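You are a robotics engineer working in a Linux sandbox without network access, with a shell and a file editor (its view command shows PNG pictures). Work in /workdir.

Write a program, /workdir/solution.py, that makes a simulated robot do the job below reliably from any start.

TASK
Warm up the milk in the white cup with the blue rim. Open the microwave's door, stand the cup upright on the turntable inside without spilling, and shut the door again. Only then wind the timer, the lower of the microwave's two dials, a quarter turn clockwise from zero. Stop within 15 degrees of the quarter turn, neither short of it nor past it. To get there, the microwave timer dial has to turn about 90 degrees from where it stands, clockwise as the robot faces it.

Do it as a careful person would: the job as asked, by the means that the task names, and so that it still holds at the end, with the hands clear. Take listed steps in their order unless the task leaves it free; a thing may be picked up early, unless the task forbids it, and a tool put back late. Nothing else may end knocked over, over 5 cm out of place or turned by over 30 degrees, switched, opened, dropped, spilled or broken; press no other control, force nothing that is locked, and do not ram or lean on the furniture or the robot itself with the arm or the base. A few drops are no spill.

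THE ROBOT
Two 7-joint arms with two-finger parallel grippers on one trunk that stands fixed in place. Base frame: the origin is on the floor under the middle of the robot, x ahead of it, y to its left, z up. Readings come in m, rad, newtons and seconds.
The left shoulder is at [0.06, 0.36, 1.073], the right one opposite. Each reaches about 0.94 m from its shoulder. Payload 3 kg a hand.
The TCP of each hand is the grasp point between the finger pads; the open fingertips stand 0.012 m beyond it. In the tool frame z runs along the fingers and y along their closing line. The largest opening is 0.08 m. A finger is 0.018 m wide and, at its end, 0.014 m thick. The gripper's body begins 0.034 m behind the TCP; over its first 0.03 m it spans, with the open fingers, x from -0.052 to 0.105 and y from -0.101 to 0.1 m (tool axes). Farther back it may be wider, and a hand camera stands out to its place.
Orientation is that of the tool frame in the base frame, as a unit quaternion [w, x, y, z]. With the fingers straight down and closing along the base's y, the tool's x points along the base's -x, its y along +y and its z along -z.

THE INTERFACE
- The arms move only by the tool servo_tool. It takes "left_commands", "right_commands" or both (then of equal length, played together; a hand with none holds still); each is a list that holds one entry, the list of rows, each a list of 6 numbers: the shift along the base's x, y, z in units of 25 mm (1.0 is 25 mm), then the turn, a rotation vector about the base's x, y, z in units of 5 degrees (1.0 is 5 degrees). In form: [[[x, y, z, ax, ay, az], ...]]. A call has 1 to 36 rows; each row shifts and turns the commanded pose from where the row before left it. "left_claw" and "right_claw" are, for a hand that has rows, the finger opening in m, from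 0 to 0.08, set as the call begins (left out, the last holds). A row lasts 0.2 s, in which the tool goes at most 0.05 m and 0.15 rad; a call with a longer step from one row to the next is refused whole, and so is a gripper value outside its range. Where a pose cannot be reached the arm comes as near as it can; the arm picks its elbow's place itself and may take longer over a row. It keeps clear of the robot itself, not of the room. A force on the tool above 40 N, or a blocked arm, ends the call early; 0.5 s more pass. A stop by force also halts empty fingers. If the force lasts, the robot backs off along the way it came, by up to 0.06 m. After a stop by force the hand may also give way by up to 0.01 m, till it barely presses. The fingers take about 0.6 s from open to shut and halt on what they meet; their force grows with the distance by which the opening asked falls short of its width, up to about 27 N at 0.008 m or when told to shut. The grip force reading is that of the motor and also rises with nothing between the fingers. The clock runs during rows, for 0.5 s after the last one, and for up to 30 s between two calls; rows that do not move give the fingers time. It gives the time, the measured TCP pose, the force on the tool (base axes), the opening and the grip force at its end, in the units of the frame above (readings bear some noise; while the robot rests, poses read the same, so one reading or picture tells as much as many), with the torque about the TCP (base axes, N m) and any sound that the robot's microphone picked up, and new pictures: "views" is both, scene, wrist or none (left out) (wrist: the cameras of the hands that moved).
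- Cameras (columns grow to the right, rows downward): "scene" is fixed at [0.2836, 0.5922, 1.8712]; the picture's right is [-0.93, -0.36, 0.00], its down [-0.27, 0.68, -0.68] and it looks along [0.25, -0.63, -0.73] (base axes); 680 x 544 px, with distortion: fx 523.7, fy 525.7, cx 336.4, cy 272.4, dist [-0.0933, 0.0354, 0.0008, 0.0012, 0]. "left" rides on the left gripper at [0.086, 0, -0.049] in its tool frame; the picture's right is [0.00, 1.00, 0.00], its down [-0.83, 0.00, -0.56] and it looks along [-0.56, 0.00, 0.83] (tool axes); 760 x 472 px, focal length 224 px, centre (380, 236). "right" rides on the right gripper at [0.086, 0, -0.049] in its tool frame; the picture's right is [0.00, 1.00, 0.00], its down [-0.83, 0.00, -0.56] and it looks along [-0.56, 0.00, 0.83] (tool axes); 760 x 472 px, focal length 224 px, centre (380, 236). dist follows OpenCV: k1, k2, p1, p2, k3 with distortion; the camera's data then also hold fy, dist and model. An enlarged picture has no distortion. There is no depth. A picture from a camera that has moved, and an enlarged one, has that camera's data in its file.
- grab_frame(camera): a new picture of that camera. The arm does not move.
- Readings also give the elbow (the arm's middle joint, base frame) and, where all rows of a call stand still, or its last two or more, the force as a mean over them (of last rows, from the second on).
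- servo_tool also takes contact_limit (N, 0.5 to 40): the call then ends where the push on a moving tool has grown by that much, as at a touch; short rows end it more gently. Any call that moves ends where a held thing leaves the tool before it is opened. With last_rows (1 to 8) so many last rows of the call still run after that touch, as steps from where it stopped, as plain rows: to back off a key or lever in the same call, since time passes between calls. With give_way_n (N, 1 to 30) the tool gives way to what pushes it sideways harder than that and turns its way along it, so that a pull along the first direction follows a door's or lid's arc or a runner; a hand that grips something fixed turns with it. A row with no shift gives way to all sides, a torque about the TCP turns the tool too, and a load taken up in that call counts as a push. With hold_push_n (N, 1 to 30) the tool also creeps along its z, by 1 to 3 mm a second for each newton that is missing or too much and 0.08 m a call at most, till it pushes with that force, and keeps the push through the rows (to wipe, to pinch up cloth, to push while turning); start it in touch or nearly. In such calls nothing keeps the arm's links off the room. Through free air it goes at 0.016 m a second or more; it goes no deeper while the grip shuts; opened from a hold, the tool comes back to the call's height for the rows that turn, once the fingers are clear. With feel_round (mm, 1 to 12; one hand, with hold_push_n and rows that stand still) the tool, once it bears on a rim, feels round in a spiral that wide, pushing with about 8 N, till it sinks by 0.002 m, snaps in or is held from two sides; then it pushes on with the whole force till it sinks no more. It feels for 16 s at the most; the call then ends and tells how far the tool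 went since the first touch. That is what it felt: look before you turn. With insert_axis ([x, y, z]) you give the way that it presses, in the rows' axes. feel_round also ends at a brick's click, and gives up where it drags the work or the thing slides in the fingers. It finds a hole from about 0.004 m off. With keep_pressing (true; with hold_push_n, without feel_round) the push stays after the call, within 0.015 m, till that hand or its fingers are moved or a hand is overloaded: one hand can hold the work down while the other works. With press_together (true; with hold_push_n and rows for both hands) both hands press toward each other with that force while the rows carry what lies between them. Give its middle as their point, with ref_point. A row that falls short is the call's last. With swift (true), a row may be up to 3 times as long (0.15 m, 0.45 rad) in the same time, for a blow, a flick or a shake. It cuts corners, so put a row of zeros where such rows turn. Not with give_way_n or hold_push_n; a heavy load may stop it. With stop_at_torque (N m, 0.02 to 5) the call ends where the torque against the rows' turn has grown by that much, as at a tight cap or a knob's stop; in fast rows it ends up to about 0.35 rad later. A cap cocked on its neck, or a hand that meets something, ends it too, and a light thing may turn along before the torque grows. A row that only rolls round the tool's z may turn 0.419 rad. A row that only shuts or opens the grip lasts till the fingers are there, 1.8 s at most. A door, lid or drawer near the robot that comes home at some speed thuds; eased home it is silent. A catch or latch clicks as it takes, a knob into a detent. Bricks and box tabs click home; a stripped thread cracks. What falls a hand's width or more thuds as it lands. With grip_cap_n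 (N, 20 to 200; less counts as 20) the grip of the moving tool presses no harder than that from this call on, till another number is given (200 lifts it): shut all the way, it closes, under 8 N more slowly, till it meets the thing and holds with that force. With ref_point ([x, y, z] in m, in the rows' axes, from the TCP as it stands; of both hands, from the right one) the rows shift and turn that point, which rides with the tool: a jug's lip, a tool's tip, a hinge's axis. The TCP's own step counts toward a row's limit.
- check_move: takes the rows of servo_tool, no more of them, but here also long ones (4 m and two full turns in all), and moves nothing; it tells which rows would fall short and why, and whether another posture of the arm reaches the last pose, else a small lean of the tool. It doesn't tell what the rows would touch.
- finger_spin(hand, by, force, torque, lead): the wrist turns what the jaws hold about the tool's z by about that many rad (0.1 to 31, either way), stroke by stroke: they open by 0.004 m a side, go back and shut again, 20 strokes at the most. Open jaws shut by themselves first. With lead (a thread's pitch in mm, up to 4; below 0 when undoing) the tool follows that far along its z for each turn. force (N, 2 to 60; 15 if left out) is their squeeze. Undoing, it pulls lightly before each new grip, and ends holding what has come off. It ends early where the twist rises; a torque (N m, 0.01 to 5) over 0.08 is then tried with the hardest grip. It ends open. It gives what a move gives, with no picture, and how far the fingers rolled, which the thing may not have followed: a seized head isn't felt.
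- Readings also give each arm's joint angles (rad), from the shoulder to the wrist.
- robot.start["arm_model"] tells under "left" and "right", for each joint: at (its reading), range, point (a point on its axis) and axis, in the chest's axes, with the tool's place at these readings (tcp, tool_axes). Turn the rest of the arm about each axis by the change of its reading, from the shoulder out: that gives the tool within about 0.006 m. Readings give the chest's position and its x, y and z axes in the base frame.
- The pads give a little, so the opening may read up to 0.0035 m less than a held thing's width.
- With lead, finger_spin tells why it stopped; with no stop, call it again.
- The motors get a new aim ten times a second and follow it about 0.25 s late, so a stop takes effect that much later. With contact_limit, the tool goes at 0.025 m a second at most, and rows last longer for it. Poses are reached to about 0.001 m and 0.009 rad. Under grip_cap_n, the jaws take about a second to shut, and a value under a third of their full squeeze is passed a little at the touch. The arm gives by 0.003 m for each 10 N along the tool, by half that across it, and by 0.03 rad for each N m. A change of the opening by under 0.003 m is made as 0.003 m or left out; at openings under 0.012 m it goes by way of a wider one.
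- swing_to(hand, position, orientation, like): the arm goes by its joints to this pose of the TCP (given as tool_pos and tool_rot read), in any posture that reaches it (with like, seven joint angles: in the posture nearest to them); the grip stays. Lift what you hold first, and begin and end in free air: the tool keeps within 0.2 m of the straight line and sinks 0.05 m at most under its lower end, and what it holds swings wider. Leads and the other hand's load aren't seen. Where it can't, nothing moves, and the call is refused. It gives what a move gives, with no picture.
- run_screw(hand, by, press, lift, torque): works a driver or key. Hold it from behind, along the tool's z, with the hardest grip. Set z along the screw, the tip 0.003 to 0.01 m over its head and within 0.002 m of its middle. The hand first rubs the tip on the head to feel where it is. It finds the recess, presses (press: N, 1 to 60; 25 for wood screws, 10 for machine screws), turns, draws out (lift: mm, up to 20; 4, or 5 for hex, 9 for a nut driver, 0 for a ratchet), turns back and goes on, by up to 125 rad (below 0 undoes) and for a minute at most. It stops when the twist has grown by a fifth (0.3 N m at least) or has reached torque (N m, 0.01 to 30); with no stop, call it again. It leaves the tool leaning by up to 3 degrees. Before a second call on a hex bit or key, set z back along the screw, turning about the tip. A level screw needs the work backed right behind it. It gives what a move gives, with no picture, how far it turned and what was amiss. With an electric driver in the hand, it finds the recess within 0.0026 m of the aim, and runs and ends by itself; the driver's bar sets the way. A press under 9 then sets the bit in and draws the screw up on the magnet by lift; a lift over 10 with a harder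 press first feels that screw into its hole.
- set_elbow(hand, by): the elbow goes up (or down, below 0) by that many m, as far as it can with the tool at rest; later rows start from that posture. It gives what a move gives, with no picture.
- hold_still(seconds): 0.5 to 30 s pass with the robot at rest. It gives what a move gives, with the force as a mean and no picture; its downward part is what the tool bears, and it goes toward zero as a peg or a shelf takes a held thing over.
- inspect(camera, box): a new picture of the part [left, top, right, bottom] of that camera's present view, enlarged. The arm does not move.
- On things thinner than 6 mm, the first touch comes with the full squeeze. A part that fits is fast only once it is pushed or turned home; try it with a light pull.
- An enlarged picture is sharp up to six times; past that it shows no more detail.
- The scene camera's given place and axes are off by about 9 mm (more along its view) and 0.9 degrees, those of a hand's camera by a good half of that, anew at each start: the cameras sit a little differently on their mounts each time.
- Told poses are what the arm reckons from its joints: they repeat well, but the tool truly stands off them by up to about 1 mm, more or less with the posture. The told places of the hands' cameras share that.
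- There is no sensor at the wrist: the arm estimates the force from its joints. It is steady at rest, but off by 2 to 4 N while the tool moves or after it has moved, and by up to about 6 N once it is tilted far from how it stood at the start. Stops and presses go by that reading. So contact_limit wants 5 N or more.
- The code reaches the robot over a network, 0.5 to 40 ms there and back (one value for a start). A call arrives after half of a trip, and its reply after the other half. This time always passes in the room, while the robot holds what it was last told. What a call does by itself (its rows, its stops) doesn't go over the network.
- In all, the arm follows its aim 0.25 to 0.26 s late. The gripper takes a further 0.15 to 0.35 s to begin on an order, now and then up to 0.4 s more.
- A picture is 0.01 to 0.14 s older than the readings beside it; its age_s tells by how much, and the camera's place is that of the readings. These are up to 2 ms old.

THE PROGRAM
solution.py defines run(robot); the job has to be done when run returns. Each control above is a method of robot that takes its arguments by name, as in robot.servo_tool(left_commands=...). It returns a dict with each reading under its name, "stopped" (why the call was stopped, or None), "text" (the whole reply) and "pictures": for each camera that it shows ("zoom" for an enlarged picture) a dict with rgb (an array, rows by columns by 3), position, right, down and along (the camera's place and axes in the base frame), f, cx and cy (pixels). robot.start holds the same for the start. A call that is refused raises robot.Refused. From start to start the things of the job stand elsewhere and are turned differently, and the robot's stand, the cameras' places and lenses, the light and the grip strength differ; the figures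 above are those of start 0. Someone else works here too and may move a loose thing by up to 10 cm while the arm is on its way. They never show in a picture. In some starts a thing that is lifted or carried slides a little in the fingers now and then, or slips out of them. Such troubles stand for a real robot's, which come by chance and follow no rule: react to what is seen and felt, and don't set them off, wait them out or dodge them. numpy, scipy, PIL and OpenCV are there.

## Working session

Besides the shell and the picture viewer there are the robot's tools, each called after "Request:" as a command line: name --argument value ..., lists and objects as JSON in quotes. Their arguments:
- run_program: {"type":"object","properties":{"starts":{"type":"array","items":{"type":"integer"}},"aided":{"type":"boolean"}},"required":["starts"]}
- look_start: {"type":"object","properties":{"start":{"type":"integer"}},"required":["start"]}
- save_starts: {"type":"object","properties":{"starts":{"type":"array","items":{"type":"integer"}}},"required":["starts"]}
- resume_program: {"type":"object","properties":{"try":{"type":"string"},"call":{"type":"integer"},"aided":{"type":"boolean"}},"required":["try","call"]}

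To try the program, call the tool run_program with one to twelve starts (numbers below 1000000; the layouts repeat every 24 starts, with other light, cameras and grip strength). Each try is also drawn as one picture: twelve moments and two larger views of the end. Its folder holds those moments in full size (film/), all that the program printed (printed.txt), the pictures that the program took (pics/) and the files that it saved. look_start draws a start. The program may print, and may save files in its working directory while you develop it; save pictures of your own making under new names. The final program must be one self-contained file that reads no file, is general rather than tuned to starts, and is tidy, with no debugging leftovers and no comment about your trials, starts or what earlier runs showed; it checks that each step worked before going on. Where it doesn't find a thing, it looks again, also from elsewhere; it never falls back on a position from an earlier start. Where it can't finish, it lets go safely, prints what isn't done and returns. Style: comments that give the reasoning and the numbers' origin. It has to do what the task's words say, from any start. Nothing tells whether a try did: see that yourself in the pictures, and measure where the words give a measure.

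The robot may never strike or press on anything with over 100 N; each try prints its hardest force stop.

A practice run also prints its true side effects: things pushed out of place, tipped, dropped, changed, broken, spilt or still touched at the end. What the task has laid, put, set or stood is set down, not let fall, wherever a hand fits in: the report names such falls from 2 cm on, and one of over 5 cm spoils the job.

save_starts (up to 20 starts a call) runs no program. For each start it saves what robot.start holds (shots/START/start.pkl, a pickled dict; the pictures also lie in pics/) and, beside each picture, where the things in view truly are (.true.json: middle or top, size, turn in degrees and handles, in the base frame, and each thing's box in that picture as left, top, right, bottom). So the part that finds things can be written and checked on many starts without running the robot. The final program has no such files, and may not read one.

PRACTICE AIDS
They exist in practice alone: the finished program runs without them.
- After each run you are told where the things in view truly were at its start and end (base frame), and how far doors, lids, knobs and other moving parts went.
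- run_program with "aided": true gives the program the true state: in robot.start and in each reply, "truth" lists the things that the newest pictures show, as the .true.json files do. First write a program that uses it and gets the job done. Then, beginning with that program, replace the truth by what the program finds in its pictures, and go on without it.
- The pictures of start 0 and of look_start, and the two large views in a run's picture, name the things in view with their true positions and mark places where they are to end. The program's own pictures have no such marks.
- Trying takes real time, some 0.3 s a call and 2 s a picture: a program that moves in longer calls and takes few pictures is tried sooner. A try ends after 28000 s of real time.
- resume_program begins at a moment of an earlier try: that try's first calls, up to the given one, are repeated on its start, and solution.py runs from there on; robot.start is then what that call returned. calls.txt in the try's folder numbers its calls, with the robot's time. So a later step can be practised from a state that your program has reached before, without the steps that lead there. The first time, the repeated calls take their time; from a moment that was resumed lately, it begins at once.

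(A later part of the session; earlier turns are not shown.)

```bash
cd /workdir; ls; ls src dev; wc -l src/*.py
```

```text
__pycache__
dev
pics
runs
shots
solution.py
src
start0
dev:
aid_job.py
ba.py
build_aid.sh
c1.py
c2.py
cal.pkl
cal.py
core.py
data.py
e1.py
e2.py
e3.py
e4.py
kin.py
layouts.py
lib.py
m1.png
m2.png
m_right0.npy
mont.py
mounts.pkl
ov.py
pk.py
src_v1
t1.py
t2.py
t3.py
t4.py
truth.py
v1.py
v2.py
v3.py
v4.py
v5.py
v6.py
v7.py
v8.py
v9.py
viz.py

src:
00_head.py
10_base.py
20_shapes.py
30_arm.py
40_plan.py
50_moves.py
60_sight.py
62_cup.py
    6 src/00_head.py
   70 src/10_base.py
  133 src/20_shapes.py
  101 src/30_arm.py
  388 src/40_plan.py
  109 src/50_moves.py
  177 src/60_sight.py
  133 src/62_cup.py
 1117 total
```

```bash
cd /workdir; cat src/00_head.py src/10_base.py src/20_shapes.py src/30_arm.py
```

```text
"""Warm up the milk: open the microwave, stand the cup on its turntable, shut it, wind the timer.

The program fits a wire model of the microwave to pictures from both hand cameras, which also
tells how those cameras sit on their mounts. Every motion is then tried on a model of the arms
and the furniture before it is made, and every step is checked by eye or by feel.
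"""
import cv2
import numpy as np
from scipy.ndimage import gaussian_filter1d, uniform_filter1d
from scipy.optimize import least_squares
from scipy.spatial.transform import Rotation

rad, deg = np.radians, np.degrees
HANDS = ("left", "right")
UP = np.array([0.0, 0.0, 1.0])


class Stuck(Exception):
    """A step cannot be done; the text says why."""


def turn(axis, angle):
    """Rotation matrices about the x, y or z axis, for one angle (rad) or an array of them."""
    i, j = {"x": (1, 2), "y": (2, 0), "z": (0, 1)}[axis]
    m = np.broadcast_to(np.eye(3), np.shape(angle) + (3, 3)).copy()
    m[..., i, i] = m[..., j, j] = np.cos(angle)
    m[..., j, i] = np.sin(angle)
    m[..., i, j] = -np.sin(angle)
    return m


def apply(m, v):
    return (m @ np.asarray(v, float)[..., None])[..., 0]


def inverse(m):
    return np.swapaxes(m, -1, -2)


def rotvec(m):
    return Rotation.from_matrix(m.reshape(-1, 3, 3)).as_rotvec().reshape(m.shape[:-1])


def matrix(v):
    return Rotation.from_rotvec(np.reshape(v, (-1, 3))).as_matrix().reshape(np.shape(v) + (3,))


def wrap(degrees):
    return (degrees + 180.0) % 360.0 - 180.0


def grid(*axes):
    """All combinations of the given values, one a row."""
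    return np.stack(np.meshgrid(*axes, indexing="ij"), -1).reshape(-1, len(axes)).astype(float)


def aim(yaw, pitch, roll=0.0):
    """Tool orientation, in degrees: fingers along yaw, tipped down by pitch, closing level.
    Roll 0 has the camera on top of the hand, roll 180 under it."""
    level = np.array([[0.0, 0.0, 1.0], [0.0, -1.0, 0.0], [1.0, 0.0, 0.0]])
    return turn("z", rad(yaw)) @ turn("y", rad(pitch)) @ level @ turn("z", rad(roll))


def line(p0, r0, p1, r1, n):
    """n poses that lead evenly from one pose to another, the first one left out."""
    t = np.arange(1, n + 1).reshape((n,) + (1,) * np.ndim(p0)) / n
    return p0 + t * (p1 - p0), matrix(t * rotvec(r1 @ inverse(r0))) @ r0


def through(poses, steps):
    """A path through several poses, with steps[i] poses on the i-th leg."""
    legs = [(poses[0][0][None], poses[0][1][None])]
    legs += [line(*a, *b, n) for a, b, n in zip(poses, poses[1:], steps)]
    return np.concatenate([p for p, _ in legs]), np.concatenate([r for _, r in legs])


# ---------------------------------------------------------------------------------------------
# The things' own measures (m), triangulated from enlarged hand-camera pictures.
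# Oven frame: the origin is on the floor under the door's hinge; x leads into the microwave,
# y to the left as one faces it, z up. The shut door's outer face is the plane x = 0.
# ---------------------------------------------------------------------------------------------
ROOF_Z = 1.130
BAR = np.array([-0.038, -0.317])          # the door's upright handle bar
BAR_WIDTH, BAR_TOP = 0.012, 1.086
DOOR_WIDTH = 0.028                        # its thickness
TIMER = np.array([0.0, -0.402, 0.957])    # the lower dial's axis where it leaves the panel
DIAL_WIDTH = 0.038
PLATE = np.array([0.180, -0.181, 0.912])  # middle of the turntable's top
PLATE_RADIUS, CEILING_Z = 0.135, 1.100
CUP_RADIUS, CUP_HEIGHT = 0.034, 0.060
# The middle line of the cup's handle, as (distance from the cup's axis, height); it is 8 mm thick.
HANDLE = np.array([(0.035, 0.0495), (0.043, 0.0502), (0.051, 0.0493), (0.058, 0.0452), (0.061, 0.038),
                   (0.0595, 0.031), (0.055, 0.0255), (0.048, 0.0205), (0.041, 0.0175), (0.035, 0.016)])
HANDLE_RADIUS = 0.004

# Obstacles as boxes: x from, to, y from, to, z from, to.
FIXED = np.array([
    (0.028, 0.37, -0.456, 0.000, CEILING_Z, ROOF_Z),   # roof
    (0.028, 0.37, -0.456, 0.000, 0.865, 0.900),    # cavity floor
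    (0.028, 0.37, -0.031, 0.000, 0.865, ROOF_Z),   # left wall
    (0.028, 0.37, -0.456, -0.331, 0.865, ROOF_Z),  # right wall and works
    (0.000, 0.03, -0.456, -0.345, 0.865, ROOF_Z),  # control panel
    (0.325, 0.37, -0.456, 0.000, 0.865, ROOF_Z),   # back wall
    (0.045, 0.32, -0.316, -0.046, 0.865, 0.912),   # turntable
    (-0.036, 0.0, -0.426, -0.378, 1.030, 1.078),   # power dial
    (-0.150, 0.50, -1.450, 0.070, 0.000, 0.866),   # the dresser's lower part
    (0.194, 0.50, -1.450, 0.045, 1.213, 2.300),    # spice drawers
    (0.203, 0.50, -1.450, 0.060, 1.196, 2.300),    # their shelf
    (0.088, 0.50, -1.450, 0.070, 1.395, 2.300),    # cupboard
    (0.050, 0.10, -1.450, 0.070, 1.440, 1.560),    # its knobs
    (0.200, 0.50, 0.030, 0.070, 0.865, 1.400),     # the dresser's side
    (0.050, 0.50, -0.950, -0.460, 0.865, 0.940),   # things that lie on the counter
    (-0.080, 0.50, -1.450, -0.950, 0.865, 1.400),  # tall things at its far end
    (0.000, 0.60, 0.300, 1.500, 0.000, 1.020),     # rack beside the dresser
    (0.400, 0.60, -2.000, 2.000, 0.000, 2.300),    # wall
    (0.167, 0.20, -1.450, -0.017, 1.324, 1.346),   # upper row of drawer knobs
] + [(0.167, 0.20, y - 0.010, y + 0.010, 1.228, 1.250) for y in -0.027 - 0.122 * np.arange(5)])
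TIMER_BOX = np.array([(-0.034, 0.0, -0.421, -0.383, 0.938, 0.976)])
DOOR_BOX = np.array([(0.0, DOOR_WIDTH, -0.344, 0.0, 0.876, 1.127)])
BAR_BOX = np.array([(-0.044, 0.0, -0.323, -0.311, 0.916, BAR_TOP)])
# All that a cup on the roof may take up, wherever someone puts it; its handle can overhang.
CUP_ZONE = np.array([(-0.012, 0.37, -0.50, 0.04, ROOF_Z, 1.192)])

# The hand in its tool frame, as boxes: the figures of the robot's description, completed from
# pictures that one hand took of the other.
HAND_BOXES = np.array([
    (-0.019, 0.019, -0.101, 0.101, -0.110, -0.034),   # body
    (-0.052, -0.019, -0.016, 0.016, -0.080, -0.044),  # block opposite the camera
    (0.019, 0.080, -0.006, 0.006, -0.098, -0.064),    # the camera's stalk
])
CAMERA_CORNERS = np.array([(x, y, z) for y in (-0.013, 0, 0.013) for x, z in (
    (0.091, -0.049), (0.100, -0.058), (0.108, -0.067), (0.090, -0.083), (0.074, -0.064))])
CAMERA_AT = np.array([0.086, 0.0, -0.049])
CAMERA_LOOKS = np.array([-0.563, 0.0, 0.826])
FULL_OPEN = 0.08


def finger_boxes(gap):
    """Both fingers at this opening: a 14 mm tip on a root that stands 12 mm farther out."""
    y = gap / 2
    return np.array([box for s in (1, -1) for box in (
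        (-0.009, 0.009, *sorted((s * y, s * (y + 0.015))), -0.010, 0.012),
        (-0.010, 0.010, *sorted((s * (y + 0.004), s * (y + 0.026))), -0.034, -0.010))])


def box_distance(points, boxes):
    """Distance from each point to the nearest box; inside a box it is negative."""
    points = points.astype(np.float32)
    x, y, z = (np.ascontiguousarray(points[..., k]) for k in range(3))
    best = np.full(x.shape, 9.0, np.float32)
    for x0, x1, y0, y1, z0, z1 in boxes.astype(np.float32):
        a, b, c = np.maximum(x0 - x, x - x1), np.maximum(y0 - y, y - y1), np.maximum(z0 - z, z - z1)
        inside = np.minimum(np.maximum(np.maximum(a, b), c), 0)
        outside = np.sqrt(np.maximum(a, 0) ** 2 + np.maximum(b, 0) ** 2 + np.maximum(c, 0) ** 2)
        np.minimum(best, inside + outside, out=best)
    return best


def skin(boxes, spacing=0.02):
    """Points on the boxes' faces; the spacing is that of the smallest obstacle, a drawer knob."""
    out = []
    for box in boxes.reshape(-1, 3, 2):
        g = grid(*(np.linspace(a, b, int(np.ceil((b - a) / spacing - 0.1)) + 1) for a, b in box))
        out.append(g[(np.isclose(g, box[:, 0]) | np.isclose(g, box[:, 1])).any(1)])
    return np.concatenate(out)


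def hand_skin(gap):
    return np.concatenate([skin(HAND_BOXES), skin(finger_boxes(gap)), CAMERA_CORNERS])


def ring(radius, z, n):
    a = np.arange(n) * 2 * np.pi / n
    return np.stack([radius * np.cos(a), radius * np.sin(a), np.full(n, z)], 1)


def handle_line(heading):
    """The middle line of the cup's handle from the cup's foot, for headings in degrees."""
    flat = np.insert(HANDLE, 1, 0.0, axis=1)
    return flat @ inverse(turn("z", rad(heading)))


class Oven:
    """Where the microwave stands in the base frame, and how far its door is open (degrees)."""

    def __init__(self, x, y, z, yaw):
        self.origin, self.yaw, self.door = np.array([x, y, z]), yaw, 0.0
        self.axes = turn("z", rad(yaw))

    def to_base(self, points):
        return points @ self.axes.T + self.origin

    def to_oven(self, points):
        return (points - self.origin) @ self.axes

    def pose(self, p, r):
        """A pose of the oven frame, in the base frame."""
        return self.to_base(p), self.axes @ r


def door_axes(angle):
    """The door swings clockwise as seen from above."""
    return turn("z", -rad(angle))


def room_distance(points, door, more=TIMER_BOX):
    """Distance from sets of points (..., n, 3) of the oven frame to the furniture and more boxes."""
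    return np.minimum(box_distance(points, np.concatenate([FIXED, more])),
                      box_distance(points @ door_axes(door), np.concatenate([DOOR_BOX, BAR_BOX])))
# ---------------------------------------------------------------------------------------------
# The arms. The robot keeps clear of itself but not of the room, so every motion is tried on
# this model first.
# ---------------------------------------------------------------------------------------------
# From each joint to the next with all readings zero, as robot.start["arm_model"] gives it.
# The joints turn about z and y by turns; the left arm is the right one's mirror image.
LINKS = np.array([(0, 0, 0), (0, 0, 0), (0, 0, 0.316), (0.0825, 0, 0), (-0.0825, 0, 0.384),
                  (0, 0, 0), (-0.088, 0, 0), (0, 0, 0.207)])
# Balls (x, y, z, radius) that cover each link of the right arm in its joint's frame; the last
# set is in the tool frame.
BALLS = [
    [(0, 0, -0.28, 0.10), (0, 0, -0.19, 0.07), (0, -0.02, -0.10, 0.065), (0, -0.07, 0, 0.065)],
    [(0, 0.07, 0, 0.065), (0, 0.03, 0.075, 0.065), (0, 0, 0.14, 0.06), (0, 0, 0.195, 0.06)],
    [(0, 0, -0.07, 0.06), (0.04, 0.03, -0.035, 0.06), (0.0825, 0.055, 0, 0.062)],
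    [(0, -0.055, 0, 0.062), (-0.04, -0.03, 0.035, 0.06), (-0.0825, 0, 0.075, 0.06),
     (-0.0825, 0, 0.12, 0.058)],
    [(0, 0, -0.22, 0.058), (0, 0.03, -0.185, 0.055), (0, 0.06, -0.145, 0.046), (0, 0.08, -0.105, 0.042),
     (0, 0.085, -0.07, 0.042), (0, 0.085, -0.035, 0.044), (0, 0.082, 0, 0.052), (0, 0.045, 0, 0.05)],
    [(0, -0.005, 0, 0.052), (-0.045, -0.005, -0.005, 0.055), (-0.088, 0, -0.042, 0.049),
     (-0.088, 0, -0.01, 0.047), (-0.088, 0, 0.018, 0.046)],
    [(0, 0, -0.165, 0.046), (0, 0, -0.145, 0.046), (0, 0, -0.125, 0.046), (0, -0.05, -0.128, 0.03),
     (0, -0.072, -0.124, 0.024), (0, 0.06, -0.122, 0.014), (0, 0.09, -0.12, 0.016)],
]
# A rough cover of the open hand, for moves through free air.
HAND_BALLS = ([(0, y, z, 0.031) for y in np.linspace(-0.082, 0.082, 6) for z in (-0.052, -0.09)]
              + [(0.09, 0, -0.066, 0.023), (0.05, 0, -0.08, 0.02), (-0.036, 0, -0.062, 0.028)]
              + [(0, y, z, 0.018) for y in (-0.052, 0, 0.052) for z in (0.0, -0.022)])
# The robot's own plinth and the post between its arms, in the base frame.
STAND = np.array([(-0.20, 0.20, -0.52, 0.52, 0.0, 0.745), (-0.21, -0.14, -0.035, 0.035, 0.0, 2.0)])


class Arm:
    def __init__(self, side, start):
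        model = start["arm_model"][side]
        self.side = side
        self.mirror = np.sign(model["axis"][0][2])
        self.shoulder = np.add(start["chest position"], model["point"][0])
        self.low, self.high = np.array(model["range"]).T
        flip = np.array([1, self.mirror, 1, 1])
        self.balls = [np.array(b, float) * flip for b in BALLS]
        self.hand_balls = np.array(HAND_BALLS)

    def frames(self, q):
        """Places (..., 8, 3) and axes (..., 8, 3, 3) of the seven joints and the tool."""
        p, r = np.broadcast_to(self.shoulder, q.shape[:-1] + (3,)), np.eye(3)
        places, axes = [], []
        for i, link in enumerate(LINKS):
            p = p + r @ link
            if i < 7:
                r = r @ (turn("y", q[..., i]) if i % 2 else turn("z", self.mirror * q[..., i]))
            places.append(p)
            axes.append(r)
        return np.stack(places, -2), np.stack(axes, -3)

    def tool(self, q):
        places, axes = self.frames(q)
        return places[..., 7, :], axes[..., 7, :, :]

    def solve(self, q, p, r, rounds):
        """Joint angles for a tool pose by least-motion steps from q, and the error left (m;
        0.3 m of lever for a turn). The robot's own servo moves its elbow in this way too."""
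        for k in range(rounds + 1):
            places, axes = self.frames(q)
            error = np.concatenate([p - places[..., 7, :],
                                    0.3 * rotvec(r @ inverse(axes[..., 7, :, :]))], -1)
            if k == rounds:
                return q, np.linalg.norm(error, axis=-1)
            spin = np.stack([axes[..., i, :, 1] if i % 2 else self.mirror * axes[..., i, :, 2]
                             for i in range(7)], -2)
            jt = np.concatenate([np.cross(spin, places[..., 7:, :] - places[..., :7, :]), 0.3 * spin], -1)
            dq = apply(jt, np.linalg.solve(inverse(jt) @ jt + 2e-4 * np.eye(6), error[..., None])[..., 0])
            dq *= np.minimum(1, 0.4 / (np.abs(dq).max(-1, keepdims=True) + 1e-9))
            q = np.clip(q + dq, self.low, self.high)

    def slack(self, q):
        """How far (rad) the nearest joint is from the end of its range."""
        return np.minimum(q - self.low, self.high - q).min(-1)

    def postures(self, p, r, each, rng):
        """Ways to reach the poses (n, ...), from random beginnings: pose numbers and joints."""
        index = np.repeat(np.arange(len(p)), each)
        q = rng.uniform(self.low, self.high, (len(index), 7))
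        q[:, :4] = rng.uniform((-1.6, -1.0, -1.6, 0.8), (1.6, 1.5, 1.6, 2.8), (len(index), 4))
        q, error = self.solve(q, p[index], r[index], 22)
        good = (error < 5e-4) & (self.slack(q) > 0.05)
        return index[good], q[good]

    def cover(self, q, hand=False):
        """Middles (..., n, 3) and radii of the balls round the arm."""
        places, axes = self.frames(q)
        sets = list(zip((0, 1, 2, 3, 4, 5, 7), self.balls)) + ([(7, self.hand_balls)] if hand else [])
        middles = [places[..., i, None, :] + b[:, :3] @ inverse(axes[..., i, :, :]) for i, b in sets]
        return np.concatenate(middles, -2), np.concatenate([b[:, 3] for _, b in sets])


def ball_gap(a, ra, b, rb):
    """The least gap between two sets of balls."""
    square = (a ** 2).sum(-1)[..., :, None] + (b ** 2).sum(-1)[..., None, :] - 2 * a @ inverse(b)
    return (np.sqrt(np.maximum(square, 0)) - ra[:, None] - rb).min((-1, -2))
```

```bash
cd /workdir; cat src/40_plan.py
```

```text
# ---------------------------------------------------------------------------------------------
# Planning. Each step has a family of tool paths (oven frame); all are tried from many postures
# of both arms and the best is taken. "Room" is the tightest clearance on the way, in units of
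# what is comfortable: 1 is ample, and under LEAST_ROOM a path is not used.
# ---------------------------------------------------------------------------------------------
HAND_ROOM = 0.008    # m: the hand's shape and the microwave's place are known to about 2 mm
ARM_ROOM = 0.022     # m: the balls are good to 5 mm and the elbow strays by 0.04 rad
SELF_ROOM = 0.04     # m: to the robot's own parts, where it would turn aside by itself
JOINT_ROOM = 0.2     # rad: at the end of a joint's range the servo jumps to another posture
LEAST_ROOM = 0.3
WIDE_OPEN = 99.0     # degrees: the door's stop is at 100, and an arm may need nearly all of it
DOOR_GAP, DIAL_GAP = 0.046, 0.056   # finger openings on the way in: 9 mm to spare on either side

# Ways to hold the door: the TCP in the shut door's frame; the hand's yaw, pitch and roll; the width
# of what it holds. A steep hand takes the bar's top end, so that the palm stays above it. Where the
# bar swings too near the robot's own shoulder, the door's top edge serves for that stretch.
DOOR_HOLDS = np.array(
    [(BAR[0] + 0.001, BAR[1], z, 0, pitch, roll, BAR_WIDTH) for pitch, roll, z in (
        (55, 180, 1.069), (68, 180, 1.074), (42, 180, 1.068), (55, 0, 1.070), (22, 180, 1.03), (22, 0, 1.0))]
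    + [(DOOR_WIDTH / 2, y, 1.117, yaw, pitch, roll, DOOR_WIDTH) for y in (-0.31, -0.22) for roll in (0, 180)
       for yaw, pitch in ((90, 60), (90, 75), (90, 90), (-90, 75))])
# Ways to hold the cup: pitch, roll, the TCP's height over its foot, and how far the TCP stays
# short of its axis so that the palm clears the rim by 3 mm. Only a flat hand with the camera on
# top fits into the 0.188 m over the turntable, and then the cup's handle has to point away.
CARRY_HOLDS = np.array([(18, 0, 0.046, 0.0065), (26, 0, 0.043, 0.008), (12, 0, 0.050, 0.0055)])
# To turn the cup or fetch it from under the drawers, it may also be held from higher up, or by
# the 6 mm of wall above its handle, which suits any heading but is the least firm.
STEEP_HOLDS = np.array([(52, 180, 0.053, 0.0), (65, 180, 0.053, 0.0), (45, 0, 0.053, 0.003)])
RIM_HOLDS = np.array([(20, 0, 0.062, 0.004), (5, 0, 0.065, 0.004)])
FRONT_X = -0.06      # here the cup and its handle pass the roof's edge with 20 mm to spare
HIGH_Z = ROOF_Z + 0.010   # the cup goes low over the roof, where a slip does no harm
STAGE_X = 0.085      # here the cup's foot is 30 mm inside that edge and far from the drawers


def cup_pose(foot, yaw, hold):
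    """The tool pose that holds a cup with this foot."""
    pitch, roll, height, short = np.moveaxis(hold, -1, 0)
    return foot - short[..., None] * heading_to(yaw) + height[..., None] * UP, aim(yaw, pitch, roll)


def approach(foot, yaw, hold):
    """The stops on the hand's way to the cup: above the height of its rim, 8 cm off, just clear
    of the rim, and round it. A flat hand comes in level, which keeps it under the drawers."""
    p, r = cup_pose(foot, yaw, hold)
    steep = hold[..., 0] > 40
    along = aim(yaw, np.where(steep, 40.0, 5.0))[..., 2]
    over = p - 0.095 * along + np.where(steep, 0.01, 0.105 - hold[..., 2])[..., None] * UP
    return [(over, r), (p - 0.08 * along, r), (p - 0.048 * along, r), (p, r)]


def roof_lift(foot):
    """Under the spice shelf there are only 6 mm over the cup's rim."""
    return 0.003 if foot[0] + CUP_RADIUS > 0.19 else 0.006


def cavity_lift(hold):
    """How high the cup goes over the turntable: 12 mm, if that leaves the camera 5 mm under the ceiling."""
    top = (CAMERA_CORNERS @ aim(0 * hold[..., 0], hold[..., 0])[..., 2, :, None]).max((-1, -2))
    return np.minimum(CEILING_Z - 0.005 - top - hold[..., 2] - PLATE[2], 0.012)


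def door_pose(angle, slants, hold):
    """The tool pose on the door. The bar is round, so the hand's yaw need not follow the door
    wholly: slants are by how much it is off with the door shut and wide open."""
    slant = slants[..., 0] + (slants[..., 1] - slants[..., 0]) * angle / WIDE_OPEN
    return apply(door_axes(angle), hold[..., :3]), aim(hold[..., 3] + slant - angle, hold[..., 4], hold[..., 5])


def dial_pose(roll, pitch):
    """The pads lie on the outer 13 mm of the dial's drum, and the palm passes the bar by 9 mm."""
    return TIMER + np.zeros(np.shape(roll) + (3,)) - (0.019, 0, 0), turn("x", rad(roll)) @ aim(0 * roll, pitch)


def backed(pose, by):
    p, r = pose
    return p - by * r[..., 2], r


def off_dial(pose):
    return pose[0] - (0.07, 0, 0), pose[1]


def heading_to(yaw):
    return np.stack([np.cos(rad(yaw)), np.sin(rad(yaw)), 0 * yaw], -1)


# The cup's ways, as lists of (foot, the hand's yaw).
def roof_way(foot, yaw, gate, gate_yaw):
    """Lift, leave the drawers, and go over the roof to its edge above the gate."""
    clear = np.array([min(foot[0], STAGE_X), foot[1], ROOF_Z + 0.006])
    return [(foot + roof_lift(foot) * UP, yaw), (clear, yaw), (gate * (0, 1, 0) + (STAGE_X, 0, HIGH_Z), gate_yaw)]


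def cavity_way(gate, gate_yaw, spot, yaw, hold):
    """Down to the gate in front of the opening, and in to over the spot on the turntable. The last
    5 cm go straight ahead, so that the open fingers can leave the cup by the same way."""
    lift = cavity_lift(hold)[..., None] * UP
    before = spot + lift - 0.05 * heading_to(yaw)
    return [(gate * (1, 1, 0) + HIGH_Z * UP, gate_yaw), (gate + lift, gate_yaw),
            ((gate + lift + before) / 2, (gate_yaw + yaw) / 2), (before, yaw), (spot + lift, yaw)]


class Plan:
    """The chosen arm, the posture in which it begins, and the step's own figures."""

    def __init__(self, arm, q, worth, **figures):
        self.arm, self.q, self.worth, self.path = arm, q, worth, None
        self.__dict__.update(figures)


def pick(path, index):
    return path[0][:, index], path[1][:, index]


def best(plans):
    return max((plan for plan in plans if plan is not None), key=lambda plan: plan.worth, default=None)


class Planner:
    def __init__(self, start):
        self.arms = [Arm(side, start) for side in HANDS]
        self.rng = np.random.default_rng(0)
        self.oven = None
        self.more = np.concatenate([TIMER_BOX, CUP_ZONE])   # what a hand that passes by must not touch
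        self.entries = {}

    def other(self, arm):
        return self.arms[arm is self.arms[0]]

    def parked(self, arm):
        """Folded over its own base and turned outward, away from the work and the other arm."""
        return np.array([-1.2, -0.35, 0.0, 2.0, 0.0, 1.7, -0.3])

    def body_room(self, arm, q, door, other_q=None, hand=False):
        """Room of the arm in postures q; with hand, also that of a hand in free air."""
        middles, radii = arm.cover(q, hand=True)
        links = len(radii) - len(HAND_BALLS)
        n = len(radii) if hand else links
        room = arm.slack(q) / JOINT_ROOM
        if self.oven is not None:
            gap = room_distance(self.oven.to_oven(middles[..., :n, :]), door, self.more if hand else TIMER_BOX)
            room = np.minimum(room, (gap - radii[:n]).min(-1) / ARM_ROOM)
        other = self.other(arm)
        base, forearm = len(BALLS[0]), sum(map(len, BALLS[:4])) + 3
        gap = np.minimum.reduce([
            ball_gap(middles, radii, *other.cover(self.parked(other) if other_q is None else other_q, hand=True)),
            ball_gap(middles[..., forearm:, :], radii[forearm:], middles[..., :base + 3, :], radii[:base + 3]),
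            (box_distance(middles[..., base:, :], STAND) - radii[base:]).min(-1)])
        return np.minimum(room, gap / SELF_ROOM)

    def hand_room(self, path, door, gap, more=TIMER_BOX):
        """Room of the hand alone, on paths (steps, n, ...)."""
        points = hand_skin(gap)
        doors = np.broadcast_to(door, len(path[0]))
        return np.min([room_distance(p[:, None] + points @ inverse(r), d, more).min(-1)
                       for p, r, d in zip(*path, doors)], 0) / HAND_ROOM

    def follow(self, arm, q, path, door, room):
        """Lead postures q (n, 7) along paths as the servo would: the last postures, and the room."""
        q, room = q.copy(), np.array(room, float)
        doors = np.broadcast_to(door, len(path[0]))
        for p, r, d in zip(*self.oven.pose(*path), doors):
            live = np.flatnonzero(room > LEAST_ROOM)
            if not len(live):
                break
            new, error = arm.solve(q[live], p[live], r[live], 3)
            # Joints that race between neighbouring poses mark a singular posture.
            calm = np.where(error < 1e-3, (0.6 - np.abs(new - q[live]).max(-1)) / 0.25, 0)
            room[live] = np.minimum.reduce([room[live], calm, self.body_room(arm, new, d)])
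            q[live] = new
        return q, room

    def trials(self, arm, path, door, room, each):
        """Follow each usable path from several postures: path numbers, first and last postures, room."""
        usable = np.flatnonzero(room > LEAST_ROOM)
        index, first = arm.postures(*self.oven.pose(path[0][0, usable], path[1][0, usable]), each, self.rng)
        index = usable[index]
        last, room = self.follow(arm, first, pick(path, index), door, room[index])
        keep = room > LEAST_ROOM
        return index[keep], first[keep], last[keep], room[keep]

    def choose(self, arm, q, room, cost, **figures):
        """The best trial. Room beyond the ample counts a little, and so does a plain posture;
        with the upper arm upright the robot does not keep to the posture that it is given."""
        if not len(q):
            return None
        worth = (np.minimum(room, 1) + 0.1 * np.minimum(room, 2) - cost
                 - 0.02 * np.abs(q[:, :3]).sum(1) - 0.05 * (np.abs(q[:, 1]) < 0.15))
        k = worth.argmax()
        return Plan(arm, q[k], worth[k], room=room[k], **{name: v[k] for name, v in figures.items()})

    def search(self, path, door, room, cost, each, **figures):
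        """The best of a family of paths, for either arm. The tighter it is, the longer the search."""
        plan = None
        for enough in (1.0, 0.9, 0.7, 0.5, 0.0):
            for arm in self.arms:
                i, q, _, left = self.trials(arm, path, door, room, each)
                plan = best([plan, self.choose(arm, q, left, cost[i], number=i, **{n: np.asarray(v)[i] for n, v in figures.items()})])
            if plan and plan.room > enough:
                plan.path, plan.door = pick(path, [plan.number]), door
                break
        return plan

    def holds(self, plan, q):
        """Whether a plan is still good from the posture that the arm has really taken."""
        room = self.follow(plan.arm, q[None], plan.path, plan.door, [9.0])[1][0]
        return room > max(LEAST_ROOM, min(plan.room, 1) - 0.35)

    def route(self, arm, begin, end, other_q):
        """Postures that lead through free air from one posture to another: straight, or by way
        of one or two out of many random ones. Near the ends as little room will do as they have."""
        def room(q):
            return self.body_room(arm, q, self.oven.door if self.oven else 0, other_q, hand=True)

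        def free(a, b):
            a, b = np.broadcast_arrays(a, b)
            good = np.ones(len(a), bool)
            steps = np.linspace(0, 1, 4 * int(np.abs(b - a).max(initial=0) / 0.16 + 1) + 1)[1:].reshape(-1, 4)
            for t in steps.T[[1, 3, 0, 2]]:   # at most 0.04 rad apart in the end, coarsely first
                q = a[good] + t[:, None, None] * (b - a)[good]
                need = np.minimum(tight[0] + 2 * np.abs(q - begin).max(-1), tight[1] + 2 * np.abs(q - end).max(-1))
                good[good] = (room(q) > np.minimum(need, 1.2) - 0.1).all(0)
            return good

        def length(a, b):
            return np.linalg.norm((a - b) * (1, 1, 1, 1, 0.5, 0.5, 0.3), axis=-1)

        tight = room(np.array([begin, end]))
        if free(begin[None], end)[0]:
            return [end]
        for spread in (0.3, 0.5, 0.7, 0.9):
            mix = self.rng.dirichlet((0.6, 0.6, 0.4), 500) @ np.array([begin, end, self.parked(arm)])
            vias = mix + self.rng.normal(0, spread, mix.shape)
            vias = vias[room(vias) > 1.5][:100]
            near, far = vias[free(vias, begin)], vias[free(vias, end)]
            a, b = np.repeat(near, len(far), 0), np.tile(far, (len(near), 1))
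            order = np.argsort(length(begin, a) + 1.2 * length(a, b) + length(b, end))[:100]
            for k in order[free(a[order], b[order])][:1]:
                return [a[k], b[k], end]
        return []

    def look(self, arm, now, target, views):
        """A posture from which the hand's camera sees the target; views are rows of distance,
        yaw, pitch, roll and cost. The target then lies 20 degrees off the fingers' direction,
        in the half of the picture that they leave free."""
        gaze = aim(*views[:, 1:4].T)
        eye, r = target - views[:, :1] * gaze[..., 2], gaze @ turn("y", rad(20))
        sight = eye[:, None] + np.linspace(0, 0.75, 12)[:, None] * (target - eye)[:, None]
        clear = np.flatnonzero(room_distance(sight, self.oven.door).min(1) > 0.02)
        i, q = arm.postures(*self.oven.pose((eye - r @ CAMERA_AT)[clear], r[clear]), 6, self.rng)
        room = self.body_room(arm, q, self.oven.door, hand=True)
        i, q, room = clear[i[room > 1.3]], q[room > 1.3], room[room > 1.3]
        return self.choose(arm, q, room, views[i, 4] + 0.03 * np.abs(q - now).sum(1), view=views[i])

    def swing(self, begin, end):
        """Swing the door from one angle to another in one hold."""
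        g = grid(range(len(DOOR_HOLDS)), (-15, 0, 15, 30), (-15, 0, 20, 40))
        edge = DOOR_HOLDS[g[:, 0].astype(int), 6] == DOOR_WIDTH
        g = g[~edge | ~g[:, 1:].any(1)]
        hold, slants = DOOR_HOLDS[g[:, 0].astype(int)], np.cumsum(g[:, 1:], 1)
        angles = np.linspace(begin, end, 18)
        arc = door_pose(angles[:, None], slants, hold)
        first, last = (arc[0][0], arc[1][0]), (arc[0][-1], arc[1][-1])
        way_in, way_out = through([backed(first, 0.08), first], [2]), line(*last, *backed(last, 0.08), 2)
        path = tuple(np.concatenate([way_in[k], arc[k], way_out[k]]) for k in (0, 1))
        doors = np.r_[[begin] * 3, angles, [end] * 2]
        room = self.hand_room(tuple(a[::2] for a in path), doors[::2], DOOR_GAP, self.more)
        cost = 0.004 * np.abs(g[:, 2]) + 0.002 * np.abs(g[:, 1]) + 0.01 * np.minimum(g[:, 0], 15)
        return self.search(path, doors, room, cost, 10, hold=hold, slants=slants, end=np.full(len(g), end))

    def door(self, begin, end):
        """The whole swing, or the first of two where that is roomier."""
        plan = self.swing(begin, end)
        room = plan.room if plan else 0
        for middle in (65.0, 45.0, 80.0):
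            if room < 0.7 and min(begin, end) + 10 < middle < max(begin, end) - 10:
                legs = self.swing(begin, middle), self.swing(middle, end)
                if all(legs) and min(leg.room for leg in legs) > room:
                    plan, room = legs[0], min(leg.room for leg in legs)
        return plan

    def dial(self, by):
        """Turn the timer by its drum. The hand is 0.2 m wide and the dial only 0.09 m over the
        counter, so the hand cannot roll past 45 degrees either way."""
        g = grid((0, 8), np.arange(-40, 41, 10))
        pitch, begin = g[:, 0], g[:, 1] - by / 2
        arc = dial_pose(begin + np.linspace(0, by, 8)[:, None], pitch)
        first, last = (arc[0][0], arc[1][0]), (arc[0][-1], arc[1][-1])
        way_in, way_out = through([off_dial(first), first], [3]), line(*last, *off_dial(last), 3)
        path = tuple(np.concatenate([way_in[k], arc[k], way_out[k]]) for k in (0, 1))
        room = self.hand_room(path, 0.0, DIAL_GAP, TIMER_BOX[:0]) * 1.6   # the fingertips are meant to come near
        return self.search(path, 0.0, room, 0.005 * (np.abs(g[:, 1]) + pitch), 30, pitch=pitch, begin=begin)

    def ways_in(self, arm):
        """Ways from over the roof's edge to the turntable. They are found from the turntable
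        outward, as it is tightest there; the servo's path is the same in both directions."""
        key = arm.side, round(self.oven.door)
        if key in self.entries:
            return self.entries[key]
        found = []
        for offs in ((0.0, 0.025, 0.045), (0.065, 0.08)):     # how far the cup stands from the middle
            g = grid(range(len(CARRY_HOLDS)), offs, (-30, 0, 30), np.arange(-30, 31, 10), (-20, 0, 20), (-0.04, 0.0))
            g = g[(g[:, 1] > 0) | (g[:, 2] == 0)]
            hold, off, side, yaw = CARRY_HOLDS[g[:, 0].astype(int)], g[:, 1], rad(g[:, 2]), g[:, 3]
            spot = PLATE + off[:, None] * np.stack([-np.cos(side), np.sin(side), 0 * side], 1)
            gate = spot * (0, 1, 1) + np.stack([FRONT_X + 0 * off, g[:, 5], 0 * off], 1)
            gate_yaw = yaw + g[:, 4]
            path = through([cup_pose(*stop, hold) for stop in cavity_way(gate, gate_yaw, spot, yaw, hold)[::-1]], [2, 3, 3, 6])
            room = self.hand_room(tuple(a[:9:2] for a in path), self.oven.door, FULL_OPEN) * 1.2
            i, _, q, left = self.trials(arm, path, self.oven.door, room, 5)
            cost = 5 * off[i] + 0.02 * g[i, 0] + 0.002 * np.abs(g[i, 4])
            found.append((q, left, cost, hold[i], spot[i], yaw[i], gate[i], gate_yaw[i]))
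            if (left > 1).sum() > 100:
                break
        found = [np.concatenate(column) for column in zip(*found)]
        # Keep the best of each kind of posture, so that some of them also suit the cup's place.
        order = np.argsort(found[2] - np.minimum(found[1], 1.1))
        kind = np.c_[np.round(found[0] / 0.35), found[3][:, 0]][order]
        order = order[np.sort(np.unique(kind, axis=0, return_index=True)[1])][:120]
        self.entries[key] = [column[order] for column in found]
        return self.entries[key]

    def grasp_room(self, foot, heading, yaw, hold):
        """Room of the hand as it comes to the cup: to the furniture, and to the cup's handle,
        whose heading is known to about 6 degrees."""
        path = through([*approach(foot, yaw, hold), cup_pose(foot + roof_lift(foot) * UP, yaw, hold)], [2, 2, 2, 2])
        room = self.hand_room(tuple(a[::2] for a in path), self.oven.door, FULL_OPEN)
        handle = (foot + handle_line(heading + np.array([-6.0, 0.0, 6.0]))).reshape(-1, 3)
        local = (handle - path[0][..., None, :]) @ path[1]
        palm = box_distance(local, HAND_BOXES).min((0, 2))
        fingers = box_distance(local, np.concatenate([finger_boxes(FULL_OPEN), finger_boxes(2 * CUP_RADIUS)]))
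        over_handle = hold[:, 2] > 0.064
        gap = np.minimum(palm, np.where(over_handle, 1.0, fingers.min((0, 2)))) - HANDLE_RADIUS
        return np.minimum(room, 0.3 + gap / 0.003)

    def carry(self, foot, heading):
        """Take the cup from the roof straight into the microwave."""
        g = grid(range(len(CARRY_HOLDS)), np.arange(-60, 61, 7.5))
        holds, yaws = CARRY_HOLDS[g[:, 0].astype(int)], g[:, 1]
        rooms = self.grasp_room(foot, heading, yaws, holds)
        plans = []
        for arm in self.arms:
            q, room, cost, hold, spot, spot_yaw, gate, gate_yaw = self.ways_in(arm)
            i, j = np.nonzero((hold[:, None] == holds).all(-1) & (rooms > LEAST_ROOM))
            if not len(i):
                continue
            way = roof_way(foot, yaws[j], gate[i], gate_yaw[i]) + cavity_way(gate[i], gate_yaw[i], spot[i], spot_yaw[i], hold[i])
            poses = approach(foot, yaws[j], hold[i]) + [cup_pose(*stop, hold[i]) for stop in way]
            back = through(poses[7::-1], [4, 10, 3, 1, 1, 1, 2])
            first, left = self.follow(arm, q[i], back, self.oven.door, np.minimum(room[i], rooms[j]))
            cost = cost[i] + 0.001 * np.abs(yaws[j]) + 0.001 * np.abs(wrap(heading - yaws[j]))
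            k = np.argsort(cost - np.minimum(left, 1) + 9 * (left <= LEAST_ROOM))[:60]
            left[k] = np.minimum(left[k], self.hand_room(tuple(a[4:18:2, k] for a in back), self.oven.door, FULL_OPEN))
            k = k[left[k] > LEAST_ROOM]
            i, j = i[k], j[k]
            plan = self.choose(arm, first[k], left[k], cost[k], number=k, hold=hold[i], yaw=yaws[j], spot=spot[i],
                               spot_yaw=spot_yaw[i], gate=gate[i], gate_yaw=gate_yaw[i])
            if plan:
                plan.door = self.oven.door
                plan.path = pick(through(poses, [2, 1, 1, 1, 3, 10, 4, 6, 3, 3, 2]), [plan.number])
                plans.append(plan)
        return best(plans)

    def stage(self, foot, heading):
        """Stand the cup near the roof's front edge, in reach of the arm that has the best way
        into the microwave, with its handle turned away from that hand as far as can be."""
        ways = [self.ways_in(arm) for arm in self.arms]
        way = best(self.choose(arm, w[0], w[1], w[2], gate=w[6], gate_yaw=w[7]) for arm, w in zip(self.arms, ways))
        if way is None:
            return None
        kinds = np.concatenate([CARRY_HOLDS[:2], STEEP_HOLDS, RIM_HOLDS])
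        weakness = np.array([0, 0, 0.02, 0.02, 0.02, 0.25, 0.6])
        g = grid(range(len(kinds)), np.arange(-70, 71, 10))
        rooms = self.grasp_room(foot, heading, g[:, 1], kinds[g[:, 0].astype(int)])
        ends = np.arange(-70.0, 71, 20)
        g, rooms = np.repeat(g, len(ends), 0), np.repeat(rooms, len(ends))
        kind, yaw, end = g[:, 0].astype(int), g[:, 1], np.tile(ends, len(g) // len(ends))
        amiss = np.abs(wrap(heading + end - yaw - way.gate_yaw))
        cost = weakness[kind] + 0.008 * np.maximum(amiss - 30, 0) + 0.001 * amiss
        few = np.argsort(cost - np.minimum(rooms, 1))[:260]
        hold, yaw, end, cost = kinds[kind[few]], yaw[few], end[few], cost[few]
        stops = roof_way(foot, yaw, way.gate, end)
        poses = approach(foot, yaw, hold) + [cup_pose(*stop, hold) for stop in stops]
        poses += approach(stops[-1][0] * (1, 1, 0) + ROOF_Z * UP, end, hold)[::-1]
        path = through(poses, [2, 1, 1, 1, 3, 14, 1, 1, 1, 2])
        room = np.minimum(rooms[few], self.hand_room(tuple(a[6::3] for a in path), self.oven.door, FULL_OPEN))
        return self.search(path, self.oven.door, room, cost, 5, hold=hold, yaw=yaw, gate_yaw=end,
                           gate=np.tile(way.gate, (len(yaw), 1)), spot=[None] * len(yaw))
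```

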